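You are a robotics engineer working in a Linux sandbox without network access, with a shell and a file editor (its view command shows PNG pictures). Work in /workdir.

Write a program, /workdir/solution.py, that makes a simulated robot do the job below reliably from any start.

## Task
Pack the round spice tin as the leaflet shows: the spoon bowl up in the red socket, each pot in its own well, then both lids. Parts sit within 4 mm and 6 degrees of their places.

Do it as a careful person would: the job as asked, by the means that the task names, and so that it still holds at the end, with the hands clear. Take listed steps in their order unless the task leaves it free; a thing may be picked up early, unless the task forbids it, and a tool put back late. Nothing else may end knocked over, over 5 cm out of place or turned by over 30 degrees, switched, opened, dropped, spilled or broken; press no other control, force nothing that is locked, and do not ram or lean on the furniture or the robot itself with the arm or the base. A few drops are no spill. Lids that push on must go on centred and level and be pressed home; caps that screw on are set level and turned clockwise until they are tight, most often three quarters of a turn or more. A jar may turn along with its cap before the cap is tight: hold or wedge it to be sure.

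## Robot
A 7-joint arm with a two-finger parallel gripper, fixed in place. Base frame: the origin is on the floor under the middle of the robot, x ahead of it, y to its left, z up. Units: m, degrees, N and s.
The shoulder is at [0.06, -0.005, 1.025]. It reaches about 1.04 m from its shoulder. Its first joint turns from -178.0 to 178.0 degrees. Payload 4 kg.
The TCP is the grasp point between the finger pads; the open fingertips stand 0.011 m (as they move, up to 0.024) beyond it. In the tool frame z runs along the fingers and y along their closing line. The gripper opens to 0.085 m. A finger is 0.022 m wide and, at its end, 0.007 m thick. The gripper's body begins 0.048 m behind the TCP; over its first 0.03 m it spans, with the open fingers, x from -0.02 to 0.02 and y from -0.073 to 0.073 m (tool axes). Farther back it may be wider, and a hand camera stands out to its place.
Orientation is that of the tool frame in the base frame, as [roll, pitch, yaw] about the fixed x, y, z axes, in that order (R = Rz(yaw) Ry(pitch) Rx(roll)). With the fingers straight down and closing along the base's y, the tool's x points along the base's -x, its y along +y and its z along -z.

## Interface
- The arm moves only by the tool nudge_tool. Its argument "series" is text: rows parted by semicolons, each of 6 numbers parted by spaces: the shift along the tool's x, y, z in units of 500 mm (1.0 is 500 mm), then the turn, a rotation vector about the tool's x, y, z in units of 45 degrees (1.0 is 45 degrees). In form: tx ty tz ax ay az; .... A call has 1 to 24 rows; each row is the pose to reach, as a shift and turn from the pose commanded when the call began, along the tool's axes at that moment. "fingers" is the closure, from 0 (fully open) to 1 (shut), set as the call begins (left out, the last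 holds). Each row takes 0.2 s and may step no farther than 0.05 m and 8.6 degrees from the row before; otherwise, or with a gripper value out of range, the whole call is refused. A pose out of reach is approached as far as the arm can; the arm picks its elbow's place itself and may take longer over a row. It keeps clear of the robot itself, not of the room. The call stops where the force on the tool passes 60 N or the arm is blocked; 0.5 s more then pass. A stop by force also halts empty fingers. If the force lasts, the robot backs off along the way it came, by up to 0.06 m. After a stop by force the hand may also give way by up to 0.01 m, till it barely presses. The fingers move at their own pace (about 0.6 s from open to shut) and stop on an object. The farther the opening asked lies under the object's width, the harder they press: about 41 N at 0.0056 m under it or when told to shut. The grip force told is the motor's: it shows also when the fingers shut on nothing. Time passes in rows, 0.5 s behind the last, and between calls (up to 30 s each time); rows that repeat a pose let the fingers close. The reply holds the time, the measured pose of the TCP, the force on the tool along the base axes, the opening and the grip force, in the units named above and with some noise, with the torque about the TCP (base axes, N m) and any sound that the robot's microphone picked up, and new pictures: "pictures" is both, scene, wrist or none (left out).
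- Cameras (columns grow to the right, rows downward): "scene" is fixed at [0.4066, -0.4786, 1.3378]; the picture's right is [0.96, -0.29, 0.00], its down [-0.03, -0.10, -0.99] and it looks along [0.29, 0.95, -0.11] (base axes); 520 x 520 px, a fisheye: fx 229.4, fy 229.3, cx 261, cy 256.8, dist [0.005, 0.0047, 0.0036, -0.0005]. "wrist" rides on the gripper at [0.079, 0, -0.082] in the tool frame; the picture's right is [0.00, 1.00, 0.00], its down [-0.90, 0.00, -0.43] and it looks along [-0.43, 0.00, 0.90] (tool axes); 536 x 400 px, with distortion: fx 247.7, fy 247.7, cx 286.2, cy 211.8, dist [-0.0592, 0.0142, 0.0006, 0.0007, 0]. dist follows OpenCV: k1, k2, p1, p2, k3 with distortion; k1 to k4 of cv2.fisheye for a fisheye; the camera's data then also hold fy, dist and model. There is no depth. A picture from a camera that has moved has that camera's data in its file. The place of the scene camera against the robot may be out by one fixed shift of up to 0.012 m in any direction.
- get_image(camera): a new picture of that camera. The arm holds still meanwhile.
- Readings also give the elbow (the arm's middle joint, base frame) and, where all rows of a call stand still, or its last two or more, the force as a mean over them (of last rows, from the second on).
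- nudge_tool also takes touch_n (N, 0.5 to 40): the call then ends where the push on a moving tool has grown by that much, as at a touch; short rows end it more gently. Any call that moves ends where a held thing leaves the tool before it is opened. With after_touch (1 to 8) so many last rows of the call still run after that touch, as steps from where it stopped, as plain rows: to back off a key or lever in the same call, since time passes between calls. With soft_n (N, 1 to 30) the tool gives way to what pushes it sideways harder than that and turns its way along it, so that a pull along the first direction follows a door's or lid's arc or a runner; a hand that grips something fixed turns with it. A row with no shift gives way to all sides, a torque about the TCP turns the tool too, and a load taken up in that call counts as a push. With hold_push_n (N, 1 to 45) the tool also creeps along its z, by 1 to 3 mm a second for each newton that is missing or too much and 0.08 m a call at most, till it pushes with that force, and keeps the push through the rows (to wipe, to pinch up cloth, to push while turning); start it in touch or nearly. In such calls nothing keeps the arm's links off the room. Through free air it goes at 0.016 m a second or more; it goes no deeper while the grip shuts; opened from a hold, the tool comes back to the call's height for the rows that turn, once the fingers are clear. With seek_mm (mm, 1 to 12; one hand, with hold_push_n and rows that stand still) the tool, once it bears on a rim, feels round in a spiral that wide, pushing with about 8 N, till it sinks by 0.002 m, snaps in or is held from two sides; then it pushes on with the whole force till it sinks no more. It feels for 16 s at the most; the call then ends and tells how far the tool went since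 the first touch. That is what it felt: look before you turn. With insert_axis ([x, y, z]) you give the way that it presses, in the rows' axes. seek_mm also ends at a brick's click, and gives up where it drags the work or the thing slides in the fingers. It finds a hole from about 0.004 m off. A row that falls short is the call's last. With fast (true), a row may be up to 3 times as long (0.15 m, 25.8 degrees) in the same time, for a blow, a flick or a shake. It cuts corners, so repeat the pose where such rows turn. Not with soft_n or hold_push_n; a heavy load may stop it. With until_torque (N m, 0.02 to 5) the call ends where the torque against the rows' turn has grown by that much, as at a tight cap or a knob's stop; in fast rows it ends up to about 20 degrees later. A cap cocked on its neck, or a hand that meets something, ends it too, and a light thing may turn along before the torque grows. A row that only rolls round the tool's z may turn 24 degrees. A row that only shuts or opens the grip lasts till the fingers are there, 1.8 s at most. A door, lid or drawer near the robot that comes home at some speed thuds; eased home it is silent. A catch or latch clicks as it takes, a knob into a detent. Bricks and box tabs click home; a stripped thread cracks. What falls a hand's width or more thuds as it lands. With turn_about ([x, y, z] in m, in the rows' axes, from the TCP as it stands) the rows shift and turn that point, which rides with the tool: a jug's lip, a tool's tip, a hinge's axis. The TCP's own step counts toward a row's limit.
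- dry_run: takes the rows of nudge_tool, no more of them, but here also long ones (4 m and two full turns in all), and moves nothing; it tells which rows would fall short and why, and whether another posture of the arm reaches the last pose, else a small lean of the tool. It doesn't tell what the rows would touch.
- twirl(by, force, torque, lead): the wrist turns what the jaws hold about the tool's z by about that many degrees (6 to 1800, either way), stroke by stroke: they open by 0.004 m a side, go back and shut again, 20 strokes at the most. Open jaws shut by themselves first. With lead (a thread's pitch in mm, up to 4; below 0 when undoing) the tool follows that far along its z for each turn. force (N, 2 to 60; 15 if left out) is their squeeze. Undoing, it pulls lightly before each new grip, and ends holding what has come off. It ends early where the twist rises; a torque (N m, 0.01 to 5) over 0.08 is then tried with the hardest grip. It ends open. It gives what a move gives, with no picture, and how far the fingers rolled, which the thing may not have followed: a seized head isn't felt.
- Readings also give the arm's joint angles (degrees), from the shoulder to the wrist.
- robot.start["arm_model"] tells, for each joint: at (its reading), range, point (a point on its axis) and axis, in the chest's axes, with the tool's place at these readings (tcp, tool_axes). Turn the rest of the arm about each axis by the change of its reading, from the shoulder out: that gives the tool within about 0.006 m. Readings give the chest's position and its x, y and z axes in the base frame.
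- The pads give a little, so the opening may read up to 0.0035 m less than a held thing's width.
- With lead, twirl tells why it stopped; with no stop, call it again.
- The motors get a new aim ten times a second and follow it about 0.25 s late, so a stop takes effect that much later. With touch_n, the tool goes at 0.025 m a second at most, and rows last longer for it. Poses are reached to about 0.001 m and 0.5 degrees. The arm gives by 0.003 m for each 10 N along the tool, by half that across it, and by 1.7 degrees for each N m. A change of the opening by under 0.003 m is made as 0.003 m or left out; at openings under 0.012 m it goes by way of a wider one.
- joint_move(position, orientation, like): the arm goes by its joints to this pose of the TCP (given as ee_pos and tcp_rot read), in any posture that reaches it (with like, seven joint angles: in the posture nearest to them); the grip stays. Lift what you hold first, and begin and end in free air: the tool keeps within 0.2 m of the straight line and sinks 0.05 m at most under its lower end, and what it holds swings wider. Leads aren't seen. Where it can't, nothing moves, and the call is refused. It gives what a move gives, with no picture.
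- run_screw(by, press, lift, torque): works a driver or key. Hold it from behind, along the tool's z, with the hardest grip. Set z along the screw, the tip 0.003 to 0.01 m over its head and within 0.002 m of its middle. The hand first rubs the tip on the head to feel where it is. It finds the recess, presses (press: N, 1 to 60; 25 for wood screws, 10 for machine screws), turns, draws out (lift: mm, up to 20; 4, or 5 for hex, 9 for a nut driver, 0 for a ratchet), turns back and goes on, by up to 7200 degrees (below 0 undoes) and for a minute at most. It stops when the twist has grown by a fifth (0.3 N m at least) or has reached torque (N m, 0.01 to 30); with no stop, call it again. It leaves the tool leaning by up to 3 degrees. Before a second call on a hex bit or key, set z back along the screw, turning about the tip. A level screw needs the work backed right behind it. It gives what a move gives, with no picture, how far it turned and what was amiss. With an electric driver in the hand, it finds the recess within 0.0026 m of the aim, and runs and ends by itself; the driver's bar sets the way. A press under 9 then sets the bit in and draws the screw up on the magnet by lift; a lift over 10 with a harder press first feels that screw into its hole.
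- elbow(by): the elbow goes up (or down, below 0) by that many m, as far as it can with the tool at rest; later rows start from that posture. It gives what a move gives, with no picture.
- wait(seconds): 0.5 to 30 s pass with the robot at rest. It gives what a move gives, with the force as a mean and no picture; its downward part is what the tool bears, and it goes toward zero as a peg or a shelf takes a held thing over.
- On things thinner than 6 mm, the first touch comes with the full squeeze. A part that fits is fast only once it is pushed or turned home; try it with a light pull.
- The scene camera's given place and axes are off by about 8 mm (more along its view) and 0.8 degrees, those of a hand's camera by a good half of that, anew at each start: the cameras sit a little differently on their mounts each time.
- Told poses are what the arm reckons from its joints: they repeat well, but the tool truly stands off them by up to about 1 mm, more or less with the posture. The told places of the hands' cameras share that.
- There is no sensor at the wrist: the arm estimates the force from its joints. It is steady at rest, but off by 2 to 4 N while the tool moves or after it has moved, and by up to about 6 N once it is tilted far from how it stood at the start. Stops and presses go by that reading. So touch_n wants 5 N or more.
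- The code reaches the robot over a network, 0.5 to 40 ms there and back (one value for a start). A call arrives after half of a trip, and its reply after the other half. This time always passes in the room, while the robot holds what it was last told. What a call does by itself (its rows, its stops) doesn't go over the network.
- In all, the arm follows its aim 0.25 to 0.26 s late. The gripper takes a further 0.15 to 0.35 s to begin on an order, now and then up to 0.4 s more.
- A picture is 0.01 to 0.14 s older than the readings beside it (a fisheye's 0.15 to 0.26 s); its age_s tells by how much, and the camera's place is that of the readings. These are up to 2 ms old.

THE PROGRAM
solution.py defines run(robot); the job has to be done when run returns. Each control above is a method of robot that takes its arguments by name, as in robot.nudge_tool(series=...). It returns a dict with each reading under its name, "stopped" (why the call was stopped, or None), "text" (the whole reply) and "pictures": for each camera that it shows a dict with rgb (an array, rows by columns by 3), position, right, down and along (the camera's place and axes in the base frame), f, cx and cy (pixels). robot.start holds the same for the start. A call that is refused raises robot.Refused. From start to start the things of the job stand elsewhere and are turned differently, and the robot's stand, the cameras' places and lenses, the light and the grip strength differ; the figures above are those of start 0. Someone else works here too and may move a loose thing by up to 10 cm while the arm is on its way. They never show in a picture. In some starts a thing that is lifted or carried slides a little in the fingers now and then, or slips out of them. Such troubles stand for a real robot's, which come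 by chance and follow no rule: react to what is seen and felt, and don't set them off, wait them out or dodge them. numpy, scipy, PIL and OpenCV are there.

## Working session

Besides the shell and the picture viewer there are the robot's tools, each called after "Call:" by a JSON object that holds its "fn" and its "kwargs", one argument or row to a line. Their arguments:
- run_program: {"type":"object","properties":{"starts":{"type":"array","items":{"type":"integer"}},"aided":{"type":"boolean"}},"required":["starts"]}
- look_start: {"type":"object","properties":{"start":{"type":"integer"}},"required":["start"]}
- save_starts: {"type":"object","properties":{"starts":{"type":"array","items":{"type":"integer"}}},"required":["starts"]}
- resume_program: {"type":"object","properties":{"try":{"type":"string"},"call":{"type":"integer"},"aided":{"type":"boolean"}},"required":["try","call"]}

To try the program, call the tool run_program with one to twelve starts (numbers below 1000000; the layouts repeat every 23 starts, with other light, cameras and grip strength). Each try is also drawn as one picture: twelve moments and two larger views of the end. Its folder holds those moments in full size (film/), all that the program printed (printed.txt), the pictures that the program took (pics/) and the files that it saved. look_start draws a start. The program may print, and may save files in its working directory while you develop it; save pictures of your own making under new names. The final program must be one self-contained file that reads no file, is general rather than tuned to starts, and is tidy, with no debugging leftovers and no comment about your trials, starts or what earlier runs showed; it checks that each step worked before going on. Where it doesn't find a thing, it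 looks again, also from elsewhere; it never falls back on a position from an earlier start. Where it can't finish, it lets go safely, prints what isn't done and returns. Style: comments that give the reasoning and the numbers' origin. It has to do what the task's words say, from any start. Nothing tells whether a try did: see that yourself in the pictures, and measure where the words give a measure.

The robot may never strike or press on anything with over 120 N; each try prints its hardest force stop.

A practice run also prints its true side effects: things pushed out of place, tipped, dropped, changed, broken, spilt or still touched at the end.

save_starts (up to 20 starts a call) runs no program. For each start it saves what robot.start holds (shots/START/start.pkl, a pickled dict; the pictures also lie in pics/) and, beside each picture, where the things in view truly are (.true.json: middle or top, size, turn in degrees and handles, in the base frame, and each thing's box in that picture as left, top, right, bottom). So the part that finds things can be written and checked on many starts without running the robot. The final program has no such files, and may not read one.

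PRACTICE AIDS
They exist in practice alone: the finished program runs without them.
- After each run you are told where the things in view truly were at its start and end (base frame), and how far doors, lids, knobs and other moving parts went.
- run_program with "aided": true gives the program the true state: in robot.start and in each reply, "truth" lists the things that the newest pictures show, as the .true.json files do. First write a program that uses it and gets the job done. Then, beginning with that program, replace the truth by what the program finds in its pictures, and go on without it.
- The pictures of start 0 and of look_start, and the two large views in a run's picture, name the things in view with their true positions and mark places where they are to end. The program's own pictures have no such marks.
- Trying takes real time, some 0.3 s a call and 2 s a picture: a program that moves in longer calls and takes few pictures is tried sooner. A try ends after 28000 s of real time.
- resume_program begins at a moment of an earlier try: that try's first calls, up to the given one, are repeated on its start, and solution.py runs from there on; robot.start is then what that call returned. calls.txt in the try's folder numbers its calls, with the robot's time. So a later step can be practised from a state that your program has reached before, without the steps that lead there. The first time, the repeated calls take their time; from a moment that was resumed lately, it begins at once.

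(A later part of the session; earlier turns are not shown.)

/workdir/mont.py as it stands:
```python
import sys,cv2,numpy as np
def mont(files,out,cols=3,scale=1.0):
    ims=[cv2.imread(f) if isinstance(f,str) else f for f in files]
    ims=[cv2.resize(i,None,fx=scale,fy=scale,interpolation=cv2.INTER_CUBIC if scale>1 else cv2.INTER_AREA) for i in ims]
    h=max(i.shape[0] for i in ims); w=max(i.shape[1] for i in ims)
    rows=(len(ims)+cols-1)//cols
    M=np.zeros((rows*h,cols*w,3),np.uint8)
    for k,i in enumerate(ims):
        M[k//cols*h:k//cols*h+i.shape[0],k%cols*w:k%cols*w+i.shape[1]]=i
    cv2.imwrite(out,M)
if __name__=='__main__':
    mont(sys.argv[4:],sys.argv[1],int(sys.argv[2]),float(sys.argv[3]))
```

Call:
{"fn": "run_program", "kwargs": {
  "starts": [2,4,9,11,16,22],
  "aided": true
}}

```text
start 2: the program ran to its end; ended at 107 s after 53 calls; force stops 0; side effects: none; picture: runs/007_start2/film.png
truly, at the start (base frame, m): round spice tin middle [0.53, 0.195, 0.832], turned 86.0 degrees; white spice pot middle [0.642, 0.329, 0.816], turned -90.0 degrees; yellow spice pot middle [0.518, 0.022, 0.816], turned -90.0 degrees; red spice pot middle [0.498, 0.406, 0.816], turned -90.0 degrees; green spice pot middle [0.494, 0.329, 0.816], turned -90.0 degrees; brown spice pot middle [0.638, 0.406, 0.816], turned -90.0 degrees; black spice pot middle [0.568, 0.324, 0.816], turned -90.0 degrees; orange spice pot middle [0.568, 0.401, 0.816], turned -90.0 degrees; brass spice spoon middle [0.618, 0.021, 0.822], turned -90.0 degrees; clear inner lid middle [0.568, 0.554, 0.798], turned -90.0 degrees; steel tin lid middle [0.525, -0.15, 0.807], turned -157.0 degrees; long blue board middle [0.568, 0.194, 0.784], turned -90.0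 degrees
truly, at the end (base frame, m): round spice tin middle [0.53, 0.195, 0.832], turned 86.0 degrees; white spice pot middle [0.642, 0.329, 0.816], turned -90.0 degrees; yellow spice pot middle [0.518, 0.022, 0.816], turned -90.0 degrees; red spice pot middle [0.498, 0.406, 0.816], turned -90.0 degrees; green spice pot middle [0.494, 0.329, 0.816], turned -90.0 degrees; brown spice pot middle [0.638, 0.406, 0.816], turned -90.0 degrees; black spice pot middle [0.568, 0.324, 0.816], turned -90.0 degrees; orange spice pot middle [0.568, 0.401, 0.816], turned -90.0 degrees; brass spice spoon middle [0.618, 0.021, 0.822], turned -90.0 degrees; clear inner lid middle [0.568, 0.554, 0.798], turned -90.0 degrees; steel tin lid middle [0.525, -0.15, 0.807], turned -157.0 degrees; spice leaflet middle [0.78, 0.39, 0.913], turned -90.0 degrees; long blue board middle [0.568, 0.194, 0.784], turned -90.0 degrees; kettle switch middle [0.958, 0.281, 0.986], turned to -0.0 degrees (shut 0.0, open 14.0)
truly, parts that move: kettle lid turns from 0 (shut) to 82 (open) degrees: -0 at the start, -0 to -0 on the way, -0 at the end; kettle switch turns from 0 (shut) to 14 (open) degrees: -0 at the start, -0 to -0 on the way, -0 at the end

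start 4: the program ran to its end; ended at 107 s after 53 calls; force stops 0; side effects: none; picture: runs/007_start4/film.png
truly, at the start (base frame, m): round spice tin middle [0.668, 0.024, 0.832], turned -90.0 degrees; white spice pot middle [0.742, 0.179, 0.816], turned -90.0 degrees; yellow spice pot middle [0.568, -0.119, 0.816], turned 16.0 degrees; red spice pot middle [0.598, 0.256, 0.816], turned -90.0 degrees; green spice pot middle [0.594, 0.179, 0.816], turned -90.0 degrees; brown spice pot middle [0.738, 0.256, 0.816], turned -90.0 degrees; black spice pot middle [0.668, 0.174, 0.816], turned -90.0 degrees; orange spice pot middle [0.668, 0.251, 0.816], turned -90.0 degrees; brass spice spoon middle [0.718, -0.129, 0.822], turned -90.0 degrees; clear inner lid middle [0.668, 0.404, 0.798], turned -90.0 degrees; steel tin lid middle [0.644, -0.339, 0.807], turned -71.0 degrees; spoon rest middle [0.718, -0.128, 0.8], turned -90.0 degrees; long blue board middle [0.668, 0.044, 0.784], turned -90.0 degrees
truly, at the end (base frame, m): round spice tin middle [0.668, 0.024, 0.832], turned -90.0 degrees; white spice pot middle [0.742, 0.179, 0.816], turned -90.0 degrees; yellow spice pot middle [0.568, -0.119, 0.816], turned 16.0 degrees; red spice pot middle [0.598, 0.256, 0.816], turned -90.0 degrees; green spice pot middle [0.594, 0.179, 0.816], turned -90.0 degrees; brown spice pot middle [0.738, 0.256, 0.816], turned -90.0 degrees; black spice pot middle [0.668, 0.174, 0.816], turned -90.0 degrees; orange spice pot middle [0.668, 0.251, 0.816], turned -90.0 degrees; brass spice spoon middle [0.718, -0.129, 0.822], turned -90.0 degrees; clear inner lid middle [0.668, 0.404, 0.798], turned -90.0 degrees; steel tin lid middle [0.644, -0.339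, 0.807], turned -71.0 degrees; spice leaflet middle [0.88, 0.24, 0.913], turned -90.0 degrees; kettle switch middle [1.058, 0.131, 0.986], turned to -0.0 degrees (shut 0.0, open 14.0); long blue board middle [0.668, 0.044, 0.784], turned -90.0 degrees; kettle lid middle [1.11, 0.205, 0.988], turned to -0.0 degrees (shut 0.0, open 82.0)
truly, parts that move: dial turns from 0 (shut) to 355 (open) degrees: 0 at the start, 0 to 0 on the way, 0 at the end; kettle lid turns from 0 (shut) to 82 (open) degrees: -0 at the start, -0 to -0 on the way, -0 at the end; kettle switch turns from 0 (shut) to 14 (open) degrees: -0 at the start, -0 to -0 on the way, -0 at the end

start 9: the program ran to its end; ended at 110 s after 53 calls; force stops 0; side effects: none; picture: runs/007_start9/film.png
truly, at the start (base frame, m): round spice tin middle [0.568, 0.174, 0.832], turned -90.0 degrees; white spice pot middle [0.642, 0.329, 0.816], turned -90.0 degrees; yellow spice pot middle [0.518, 0.022, 0.816], turned -90.0 degrees; red spice pot middle [0.474, 0.432, 0.816], turned -170.0 degrees; green spice pot middle [0.471, 0.324, 0.816], turned -81.0 degrees; brown spice pot middle [0.638, 0.406, 0.816], turned -90.0 degrees; black spice pot middle [0.724, 0.069, 0.807], turned -159.0 degrees; orange spice pot middle [0.568, 0.401, 0.816], turned -90.0 degrees; clear inner lid middle [0.568, 0.554, 0.798], turned -90.0 degrees; steel tin lid middle [0.552, -0.219, 0.807], turned -92.0 degrees; long blue board middle [0.568, 0.194, 0.784], turned -90.0 degrees; spoon rest middle [0.618, 0.022, 0.8], turned -90.0 degrees
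truly, at the end (base frame, m): round spice tin middle [0.568, 0.174, 0.832], turned -90.0 degrees; white spice pot middle [0.642, 0.329, 0.816], turned -90.0 degrees; yellow spice pot middle [0.518, 0.022, 0.816], turned -90.0 degrees; red spice pot middle [0.474, 0.432, 0.816], turned -170.0 degrees; green spice pot middle [0.471, 0.324, 0.816], turned -81.0 degrees; brown spice pot middle [0.638, 0.406, 0.816], turned -90.0 degrees; black spice pot middle [0.724, 0.069, 0.807], turned -159.0 degrees; orange spice pot middle [0.568, 0.401, 0.816], turned -90.0 degrees; brass spice spoon middle [0.618, 0.021, 0.822], turned -90.0 degrees; clear inner lid middle [0.568, 0.554, 0.798], turned -90.0 degrees; steel tin lid middle [0.552, -0.219, 0.807], turned -92.0 degrees; spoon rest middle [0.618, 0.022, 0.8], turned -90.0 degrees; long blue board middle [0.568, 0.194, 0.784], turned -90.0 degrees; foil sachet middle [0.809, 0.11, 0.784], turned -99.0 degrees; spice leaflet middle [0.78, 0.39, 0.913], turned -90.0 degrees; kettle switch middle [0.958, 0.281, 0.986], turned to -0.0 degrees (shut 0.0, open 14.0)
truly, parts that move: dial turns from 0 (shut) to 355 (open) degrees: 0 at the start, 0 to 0 on the way, 0 at the end; kettle lid turns from 0 (shut) to 82 (open) degrees: -0 at the start, -0 to -0 on the way, -0 at the end; kettle switch turns from 0 (shut) to 14 (open) degrees: -0 at the start, -0 to -0 on the way, -0 at the end

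start 11: the program ran to its end; ended at 108 s after 53 calls; force stops 0; side effects: none; picture: runs/007_start11/film.png
truly, at the start (base frame, m): round spice tin middle [0.668, 0.124, 0.832], turned -90.0 degrees; white spice pot middle [0.742, 0.279, 0.816], turned -90.0 degrees; yellow spice pot middle [0.587, -0.005, 0.816], turned 111.0 degrees; red spice pot middle [0.598, 0.356, 0.816], turned -90.0 degrees; green spice pot middle [0.594, 0.279, 0.816], turned -90.0 degrees; brown spice pot middle [0.738, 0.356, 0.816], turned -90.0 degrees; black spice pot middle [0.668, 0.274, 0.816], turned -90.0 degrees; orange spice pot middle [0.668, 0.351, 0.816], turned -90.0 degrees; brass spice spoon middle [0.718, -0.029, 0.822], turned -90.0 degrees; clear inner lid middle [0.623, 0.541, 0.798], turned -52.0 degrees; steel tin lid middle [0.663, -0.274, 0.807], turned -148.0 degrees; long blue board middle [0.668, 0.144, 0.784], turned -90.0 degrees; spoon rest middle [0.718, -0.028, 0.8], turned -90.0 degrees
truly, at the end (base frame, m): round spice tin middle [0.647, 0.146, 0.832], turned -90.0 degrees; white spice pot middle [0.742, 0.279, 0.816], turned -90.0 degrees; yellow spice pot middle [0.587, -0.005, 0.816], turned 111.0 degrees; red spice pot middle [0.598, 0.356, 0.816], turned -90.0 degrees; green spice pot middle [0.594, 0.279, 0.816], turned -90.0 degrees; brown spice pot middle [0.738, 0.356, 0.816], turned -90.0 degrees; black spice pot middle [0.668, 0.274, 0.816], turned -90.0 degrees; orange spice pot middle [0.668, 0.351, 0.816], turned -90.0 degrees; brass spice spoon middle [0.718, -0.029, 0.822], turned -90.0 degrees; clear inner lid middle [0.623, 0.541, 0.798], turned -52.0 degrees; steel tin lid middle [0.663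, -0.274, 0.807], turned -148.0 degrees; spice leaflet middle [0.88, 0.34, 0.913], turned -90.0 degrees; kettle switch middle [1.058, 0.231, 0.986], turned to -0.0 degrees (shut 0.0, open 14.0); long blue board middle [0.668, 0.144, 0.784], turned -90.0 degrees; kettle lid middle [1.11, 0.305, 0.988], turned to -0.0 degrees (shut 0.0, open 82.0)
truly, parts that move: dial turns from 0 (shut) to 355 (open) degrees: 0 at the start, 0 to 0 on the way, 0 at the end; kettle lid turns from 0 (shut) to 82 (open) degrees: -0 at the start, -0 to -0 on the way, -0 at the end; kettle switch turns from 0 (shut) to 14 (open) degrees: -0 at the start, -0 to -0 on the way, -0 at the end

start 16: the program ran to its end; ended at 110 s after 53 calls; force stops 0; side effects: none; picture: runs/007_start16/film.png
truly, at the start (base frame, m): round spice tin middle [0.568, 0.224, 0.832], turned -90.0 degrees; white spice pot middle [0.716, 0.175, 0.807], turned -38.0 degrees; yellow spice pot middle [0.709, 0.051, 0.809], turned 77.0 degrees; red spice pot middle [0.498, 0.456, 0.816], turned -90.0 degrees; green spice pot middle [0.467, 0.377, 0.816], turned -103.0 degrees; brown spice pot middle [0.625, 0.414, 0.816], turned 78.0 degrees; black spice pot middle [0.568, 0.374, 0.816], turned -90.0 degrees; orange spice pot middle [0.568, 0.451, 0.816], turned -90.0 degrees; brass spice spoon middle [0.618, 0.071, 0.822], turned -90.0 degrees; clear inner lid middle [0.568, 0.604, 0.798], turned -90.0 degrees; steel tin lid middle [0.557, -0.153, 0.807], turned 112.0 degrees
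truly, at the end (base frame, m): round spice tin middle [0.568, 0.224, 0.832], turned -90.0 degrees; white spice pot middle [0.716, 0.175, 0.807], turned -38.0 degrees; yellow spice pot middle [0.709, 0.051, 0.809], turned 77.0 degrees; red spice pot middle [0.498, 0.456, 0.816], turned -90.0 degrees; brown spice pot middle [0.625, 0.414, 0.816], turned 78.0 degrees; black spice pot middle [0.568, 0.374, 0.816], turned -90.0 degrees; orange spice pot middle [0.568, 0.451, 0.816], turned -90.0 degrees; brass spice spoon middle [0.618, 0.071, 0.822], turned -90.0 degrees; clear inner lid middle [0.568, 0.604, 0.798], turned -90.0 degrees; steel tin lid middle [0.557, -0.153, 0.807], turned 112.0 degrees; spice leaflet middle [0.78, 0.44, 0.913], turned -90.0 degrees; kettle switch middle [0.958, 0.331, 0.986], turned to -0.0 degrees (shut 0.0, open 14.0); long blue board middle [0.568, 0.244, 0.784], turned -90.0 degrees; kettle lid middle [1.01, 0.405, 0.988], turned to -0.0 degrees (shut 0.0, open 82.0)
truly, parts that move: kettle switch turns from 0 (shut) to 14 (open) degrees: -0 at the start, -0 to -0 on the way, -0 at the end; dial turns from 0 (shut) to 355 (open) degrees: 0 at the start, 0 to 0 on the way, 0 at the end; kettle lid turns from 0 (shut) to 82 (open) degrees: -0 at the start, -0 to -0 on the way, -0 at the end

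start 22: the program ran to its end; ended at 108 s after 53 calls; force stops 0; side effects: none; picture: runs/007_start22/film.png
truly, at the start (base frame, m): round spice tin middle [0.644, 0.189, 0.832], turned 1.0 degrees; white spice pot middle [0.823, 0.069, 0.807], turned 164.0 degrees; yellow spice pot middle [0.618, 0.022, 0.816], turned -90.0 degrees; red spice pot middle [0.598, 0.406, 0.816], turned -90.0 degrees; green spice pot middle [0.594, 0.329, 0.816], turned -90.0 degrees; brown spice pot middle [0.738, 0.406, 0.816], turned -90.0 degrees; black spice pot middle [0.668, 0.324, 0.816], turned -90.0 degrees; orange spice pot middle [0.668, 0.401, 0.816], turned -90.0 degrees; brass spice spoon middle [0.718, 0.021, 0.822], turned -90.0 degrees; clear inner lid middle [0.668, 0.554, 0.798], turned -90.0 degrees; steel tin lid middle [0.689, -0.118, 0.807], turned -173.0 degrees; spoon rest middle [0.718, 0.022, 0.8], turned -90.0 degrees; long blue board middle [0.668, 0.194, 0.784], turned -90.0 degrees
truly, at the end (base frame, m): round spice tin middle [0.644, 0.189, 0.832], turned 1.0 degrees; white spice pot middle [0.823, 0.069, 0.807], turned 164.0 degrees; yellow spice pot middle [0.618, 0.022, 0.816], turned -90.0 degrees; red spice pot middle [0.598, 0.406, 0.816], turned -90.0 degrees; green spice pot middle [0.594, 0.329, 0.816], turned -90.0 degrees; brown spice pot middle [0.738, 0.406, 0.816], turned -90.0 degrees; black spice pot middle [0.668, 0.324, 0.816], turned -90.0 degrees; orange spice pot middle [0.668, 0.401, 0.816], turned -90.0 degrees; brass spice spoon middle [0.718, 0.021, 0.822], turned -90.0 degrees; clear inner lid middle [0.668, 0.554, 0.798], turned -90.0 degrees; steel tin lid middle [0.689, -0.118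, 0.807], turned -173.0 degrees; spice leaflet middle [0.88, 0.39, 0.913], turned -90.0 degrees; long blue board middle [0.668, 0.194, 0.784], turned -90.0 degrees; kettle switch middle [1.058, 0.281, 0.986], turned to -0.0 degrees (shut 0.0, open 14.0); kettle lid middle [1.11, 0.355, 0.988], turned to -0.0 degrees (shut 0.0, open 82.0)
truly, parts that move: kettle switch turns from 0 (shut) to 14 (open) degrees: -0 at the start, -0 to -0 on the way, -0 at the end; dial turns from 0 (shut) to 355 (open) degrees: 0 at the start, 0 to 0 on the way, 0 at the end; kettle lid turns from 0 (shut) to 82 (open) degrees: -0 at the start, -0 to -0 on the way, -0 at the end
off 0.004070376167405603 2.632287104142586 time_s: 33.7
ee_pos: [0.644, 0.2687, 0.9619]
tcp_rot: [179.7, -23.9, -87.5]
force: [-0.6, 0.1, 2.8]
ft_torque: [0.02, -0.11, 0.11]
finger_gap: 0.0851
finger_force: 0.0
joint angles: [33.9, 71.9, -7.9, 1.9, 30.5, 117.7, -113.2]
elbow: [0.3951, 0.219, 1.1561]
out of reach, approached as far as the arm can: row 12 (row 12: joint 4, 6 at its end (1 is at the shoulder); short by 0.003 m and 3.0 degrees)
joints allow a turn about the tool's z of: [60.0, -290.0]
chest position: [-0.0001, 0.0002, 1.0248]
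chest axes: [[1.0, 0.0, 0.0], [0.0, 1.0, 0.0], [0.0, 0.0, 1.0]]
```

```bash
cd /workdir; cat > dev.py <<'E'
import numpy as np, cv2, pickle, glob
from scipy.spatial.transform import Rotation as Rot
from scipy.optimize import least_squares
from mont import mont
SETS={0:'006',1:'006',2:'007',4:'007',9:'007',11:'007',16:'007',22:'007'}
def load(s): return pickle.load(open(f'runs/{SETS[s]}_start{s}/log.pkl','rb'))
def truth(r): return {t['name']:t for t in r['truth']}
class Cam:
    def __init__(s,r,m=np.zeros(6),key='wrist'):
        p=r['pictures'][key]; s.rgb=p['rgb']; s.r=r
        U,_,Vt=np.linalg.svd(np.c_[p['right'],p['down'],p['along']]); s.R0=U@Vt; s.p0=np.array(p['position'])
        s.K=np.array([[p['f'],0,p['cx']],[0,p['fy'],p['cy']],[0,0,1.]]); s.dist=np.array(p['dist']); s.set(m)
    def set(s,m):
        s.R=s.R0@Rot.from_rotvec(m[3:6]).as_matrix(); s.p=s.p0+s.R0@m[:3]; s.ex=np.r_[m[6:],np.zeros(4)][:4]; return s
    def proj(s,P):
        q=(np.asarray(P)-s.p)@s.R; x=q[...,0]/q[...,2]; y=q[...,1]/q[...,2]
        k1,k2,p1,p2,k3=s.dist; k1=k1+s.ex[3]; r2=x*x+y*y; g=1+r2*(k1+r2*(k2+r2*k3))
        return np.stack([s.K[0,0]*(1+s.ex[0])*(x*g+2*p1*x*y+p2*(r2+2*x*x))+s.K[0,2]+s.ex[1],s.K[1,1]*(1+s.ex[0])*(y*g+p1*(r2+2*y*y)+2*p2*x*y)+s.K[1,2]+s.ex[2]],-1)
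    def rays(s,uv):
        n=cv2.undistortPointsIter(np.asarray(uv,float).reshape(-1,1,2),s.K,s.dist,None,None,(3,30,1e-9))[:,0]
        d=np.c_[n,np.ones(len(n))]@s.R.T
        return d/np.linalg.norm(d,axis=1,keepdims=True)
    def hit(s,uv,z):
        d=s.rays(uv); return s.p+d*((z-s.p[2])/d[:,2])[:,None]
    def ortho(s,c,half,res,z=None):
        g=np.arange(-half,half+1e-9,res); X,Y=np.meshgrid(-g,-g,indexing='ij')
        uv=s.proj(np.stack([X+c[0],Y+c[1],np.full_like(X,c[2])],-1)).astype(np.float32)
        return cv2.remap(s.rgb,uv[...,0],uv[...,1],cv2.INTER_CUBIC)
def bright(i,g=None):
    g=g or 200/np.percentile(i,98)
    return np.clip(i.astype(float)*g,0,255).astype(np.uint8)[...,::-1].copy()
E
cat > ba.py <<'E'
from dev import *
import itertools,sys
def ba(L,extra=False):
    C=[Cam(r) for n,r in L]
    sift=cv2.SIFT_create(contrastThreshold=0.015); F=[]
    for c in C:
        g=cv2.cvtColor(bright(c.rgb),cv2.COLOR_BGR2GRAY); k,d=sift.detectAndCompute(g,None); F.append((np.array([x.pt for x in k])-0.25,d))
    M=[]
    bf=cv2.BFMatcher()
    for i,j in itertools.combinations(range(len(C)),2):
        if np.linalg.norm(C[i].p-C[j].p)<0.03 or np.linalg.norm(C[i].p-C[j].p)>0.3: continue
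        m=[(a.queryIdx,a.trainIdx) for a,b in bf.knnMatch(F[i][1],F[j][1],k=2) if a.distance<0.65*b.distance]
        if len(m)<8: continue
        m=np.array(m); a=F[i][0][m[:,0]]; b=F[j][0][m[:,1]]; k=np.linalg.norm(a-b,axis=1)>3
        if k.sum()>5: M.append((i,j,C[i].rays(a[k])@C[i].R,C[j].rays(b[k])@C[j].R))
    def res(x,per=None):
        for k,c in enumerate(C):
            c.set(x[:6])
            if per is not None: c.p=c.p+per[k,:3]; c.R=Rot.from_rotvec(per[k,3:]).as_matrix()@c.R
        out=[]
        for i,j,a,b in M:
            a=a@C[i].R.T; b=b@C[j].R.T; t=C[j].p-C[i].p
            na=np.cross(t,a); nb=np.cross(t,b)
            out.append(248*(na*b).sum(1)/np.sqrt((na**2).sum(1)+(nb**2).sum(1)))
        return np.concatenate(out)
    x=np.zeros(6)
    for fs in (3,1,0.4): x=least_squares(res,x,loss='cauchy',f_scale=fs,x_scale=0.001).x
    r=res(x); print(len(r),'med',np.median(abs(r)).round(3),(x[:3]*1000).round(2),np.degrees(x[3:]).round(3))
    if extra:
        def res2(y):
            per=y[6:].reshape(-1,6); r=res(y,per)/0.3
            return np.r_[np.sign(r)*np.sqrt(np.log1p(r*r)),(per[:,:3]/0.0005).ravel(),(per[:,3:]/0.001).ravel()]
        y=least_squares(res2,np.r_[x,np.zeros(6*len(C))],x_scale=0.001,max_nfev=15).x
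        per=y[6:].reshape(-1,6); r=res(y,per); print('  free','med',np.median(abs(r)).round(3),(y[:3]*1000).round(2),np.degrees(y[3:6]).round(3),'per sd',(per[:,:3].std(0)*1000).round(2),np.degrees(per[:,3:].std(0)).round(3))
        return y[:6]
    return x
if __name__=='__main__':
    out={}
    for s in SETS:
        L=load(s); print(s); out[s]=ba(L,s<3); ba(L[:10])
    pickle.dump(out,open('mounts.pkl','wb'))
E
time python3 ba.py
```

```text
0
8209 med 0.346 [-1.07  8.1  -8.69] [-0.543 -0.022  0.533]
  free med 0.313 [-0.99  8.1  -8.38] [-0.533 -0.013  0.535] per sd [0.18 0.19 0.23] [0.021 0.017 0.02 ]
1198 med 0.329 [-1.2   7.92 -8.17] [-0.549 -0.019  0.543]
1
7402 med 0.36 [-6.38 -4.11  1.85] [-0.475  0.17  -0.262]
  free med 0.332 [-6.22 -4.02  1.74] [-0.465  0.16  -0.214] per sd [0.29 0.25 0.25] [0.013 0.021 0.021]
1102 med 0.271 [-6.42 -3.95  1.27] [-0.468  0.175 -0.276]
2
12515 med 0.194 [-3.31  0.11  2.89] [ 0.218 -0.072 -0.338]
  free med 0.17 [-3.36  0.22  2.7 ] [ 0.229 -0.062 -0.333] per sd [0.25 0.27 0.27] [0.022 0.023 0.026]
1883 med 0.187 [-3.28  0.19  2.93] [ 0.22  -0.071 -0.371]
4
6634 med 0.158 [2.25 2.9  2.67] [-0.013 -0.21  -0.282]
1167 med 0.141 [2.12 3.1  2.13] [-0.007 -0.228 -0.2  ]
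9
5645 med 0.448 [ 1.39 -1.73  5.09] [0.019 0.308 0.09 ]
1009 med 0.34 [ 1.16 -1.45  4.26] [0.019 0.299 0.145]
11
8037 med 0.199 [ 1.93 -1.03 -3.07] [-0.434  0.125  0.626]
1355 med 0.193 [ 2.05 -1.04 -2.51] [-0.414  0.127  0.615]
16
10374 med 0.183 [ 0.43  1.43 12.87] [-0.299  0.233 -0.399]
1703 med 0.194 [ 1.25  2.09 12.49] [-0.277  0.211 -0.424]
22
12040 med 0.15 [-1.85 -1.35 -0.55] [-0.109  0.018  0.951]
2441 med 0.177 [-1.79 -1.26 -2.01] [-0.132  0.007  0.927]
real	2m50.601s
user	3m49.496s
sys	0m1.267s
```

```bash
cd /workdir; cat > prof.py <<'E'
from dev import *
from scipy.ndimage import map_coordinates, gaussian_filter
MT=pickle.load(open('mounts.pkl','rb'))
def sweep(items,rs,zs,n=60):
    acc=np.zeros((len(zs),len(rs))); cnt=0
    th=np.linspace(0,2*np.pi,n,endpoint=False)
    for c,ctr in items:
        g=np.log(c.rgb.astype(float)+8); 
        G=np.sqrt(sum(gaussian_filter(g[...,k],0.6,order=o)**2 for k in range(3) for o in ((0,1),(1,0))))
        G=np.minimum(G,0.25)
        Z,R,T=np.meshgrid(zs,rs,th,indexing='ij')
        uv=c.proj(np.stack([ctr[0]+R*np.cos(T),ctr[1]+R*np.sin(T),Z],-1))
        acc+=map_coordinates(G,[uv[...,1],uv[...,0]],order=1).mean(-1)
    return acc
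def show(a,rs,zs,k=4):
    a=(a-a.min())/(a.max()-a.min()); im=cv2.applyColorMap((a[::-1]*255).astype(np.uint8),cv2.COLORMAP_VIRIDIS); im=cv2.resize(im,None,fx=k,fy=k,interpolation=cv2.INTER_CUBIC)
    for i,r in enumerate(rs):
        if abs(r*200-round(r*200))<1e-6: cv2.line(im,(i*k+k//2,0),(i*k+k//2,8),(255,255,255)); cv2.putText(im,'%d'%round(r*1000),(i*k-8,22),0,0.4,(255,255,255))
    for i,z in enumerate(zs[::-1]):
        if abs(z*200-round(z*200))<1e-6: cv2.line(im,(0,i*k+k//2),(8,i*k+k//2),(255,255,255)); cv2.putText(im,'%d'%round(z*1000),(10,i*k+5),0,0.4,(255,255,255))
    return im
if __name__=='__main__':
    def items(name,tags,sets=(0,2,22),off=None):
        o=[]
        for s in sets:
            for n,r in load(s):
                T=truth(r)
                if n in tags and name in T: o.append((Cam(r,MT[s]),np.array(T[name]['centre'])))
        return o
    ims=[]
    it=items('round spice tin',('tin',),(0,))
    rs=np.arange(0.070,0.1051,0.00025); zs=np.arange(0.78,0.8851,0.00025); ims.append(show(sweep(it,rs,zs),rs,zs,2))
    it=items('round spice tin',('tin',),(0,2))
    rs=np.arange(0.015,0.0351,0.00025); zs=np.arange(0.78,0.8251,0.00025); ims.append(show(sweep(it,rs,zs),rs,zs,4))
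    it=sum([items(c+' spice pot',('red','orange','green','black','white','brown'),(0,2)) for c in ('orange','green','red')],[])
    rs=np.arange(0.0,0.0351,0.00025); zs=np.arange(0.785,0.8501,0.00025); ims.append(show(sweep(it,rs,zs,30),rs,zs,3))
    mont(ims,'v/a.png',3,1)
    ims=[]
    it=items('steel tin lid',('steel','spoon','survey'))
    rs=np.arange(0.0,0.1051,0.00025); zs=np.arange(0.78,0.8351,0.00025); ims.append(show(sweep(it,rs,zs,30),rs,zs,3))
    it=items('clear inner lid',('clear','red','orange','brown'))
    rs=np.arange(0.0,0.1051,0.00025); zs=np.arange(0.78,0.8151,0.00025); ims.append(show(sweep(it,rs,zs,30),rs,zs,3))
    mont(ims,'v/b.png',1,1)
E
time python3 prof.py
```

```text
real	0m19.251s
user	0m17.047s
sys	0m2.378s
```

View /workdir/v/a.png

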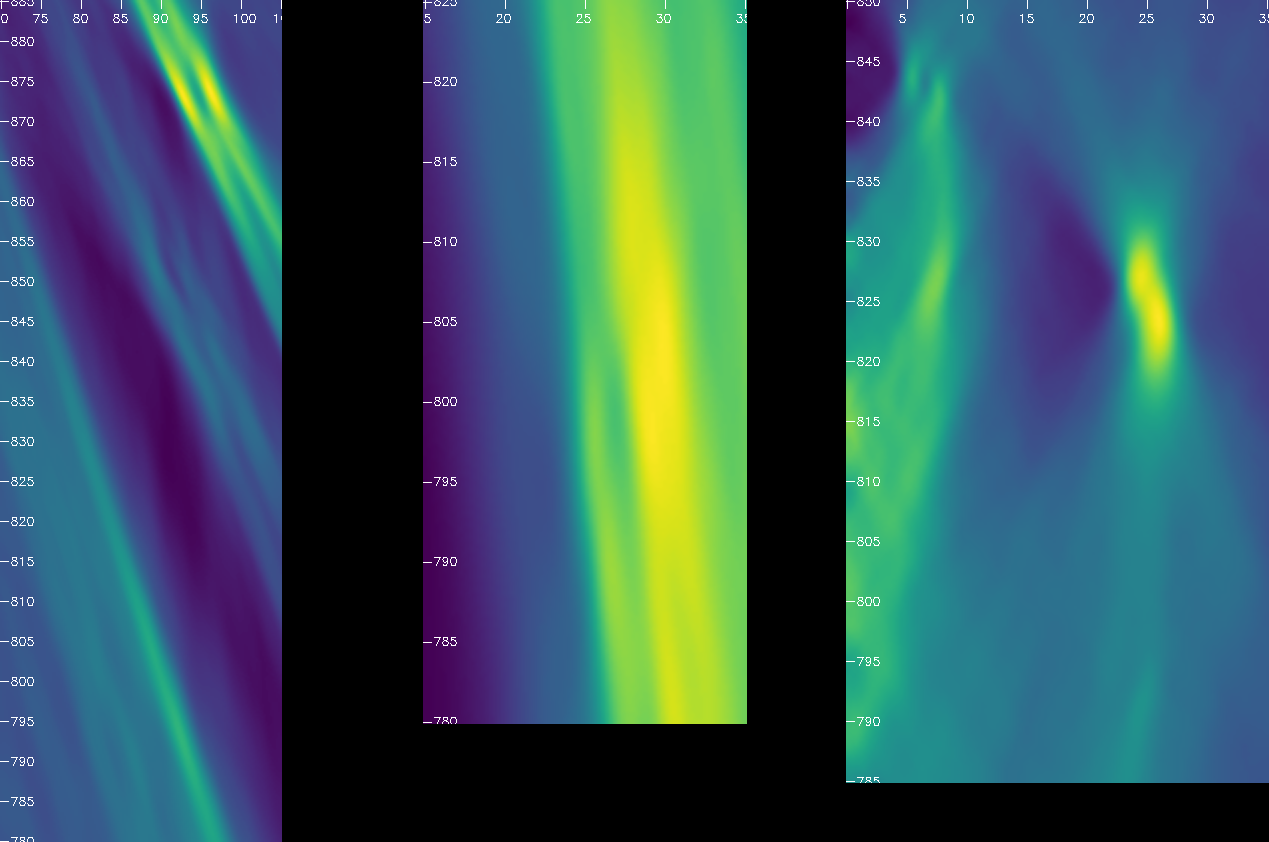

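View /workdir/v/b.png

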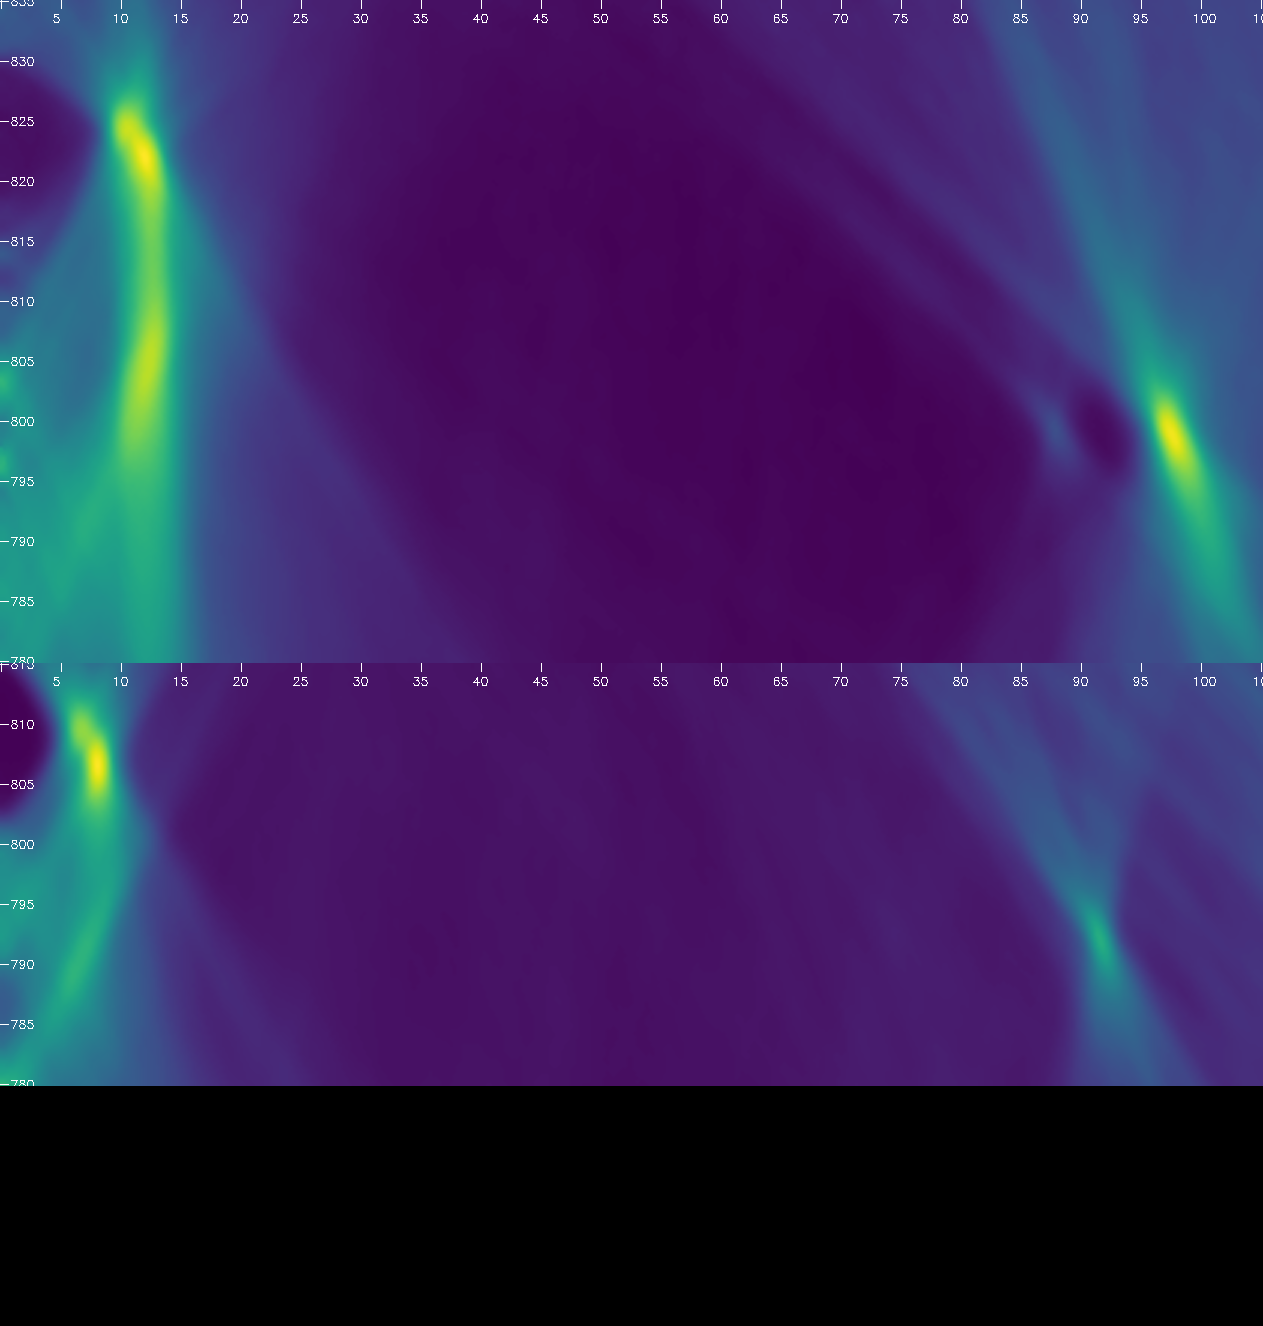

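```bash
cd /workdir; cat > t1.py <<'E'
from prof import *
L=load(2); L0=load(0)
ims=[]
it=[(Cam(r,MT[0]),np.array(truth(r)['round spice tin']['centre'])) for n,r in L0 if n=='tin'][:10]
for z in (0.792,0.800,0.804,0.808,0.812,0.818):
    ims.append(bright(np.mean([c.ortho([p[0],p[1],z],0.1,1/3000) for c,p in it],0)))
    cv2.putText(ims[-1],str(z),(5,20),0,0.7,(0,255,255))
mont(ims,'v/a.png',3,1)
ims=[]
for s in (0,2,22):
  for n,r in load(s):
    if n=='spoon':
        c=Cam(r,MT[s]); p=np.array(truth(r)['spoon rest']['centre'])
        uv=c.proj(p+[0,0,0.025]).astype(int); im=cv2.resize(bright(c.rgb)[uv[1]-45:uv[1]+45,uv[0]-45:uv[0]+45],None,fx=5,fy=5,interpolation=cv2.INTER_CUBIC)
        for z in (0.811,0.821,0.831,0.841,0.851):
            q=(c.proj([p[0],p[1],z])-uv+45.5)*5; cv2.circle(im,tuple(q.astype(int)),2,(0,0,255),-1)
        ims.append(im)
mont(ims,'v/b.png',4,1)
E
python3 t1.py
```

```text
(no output)
```

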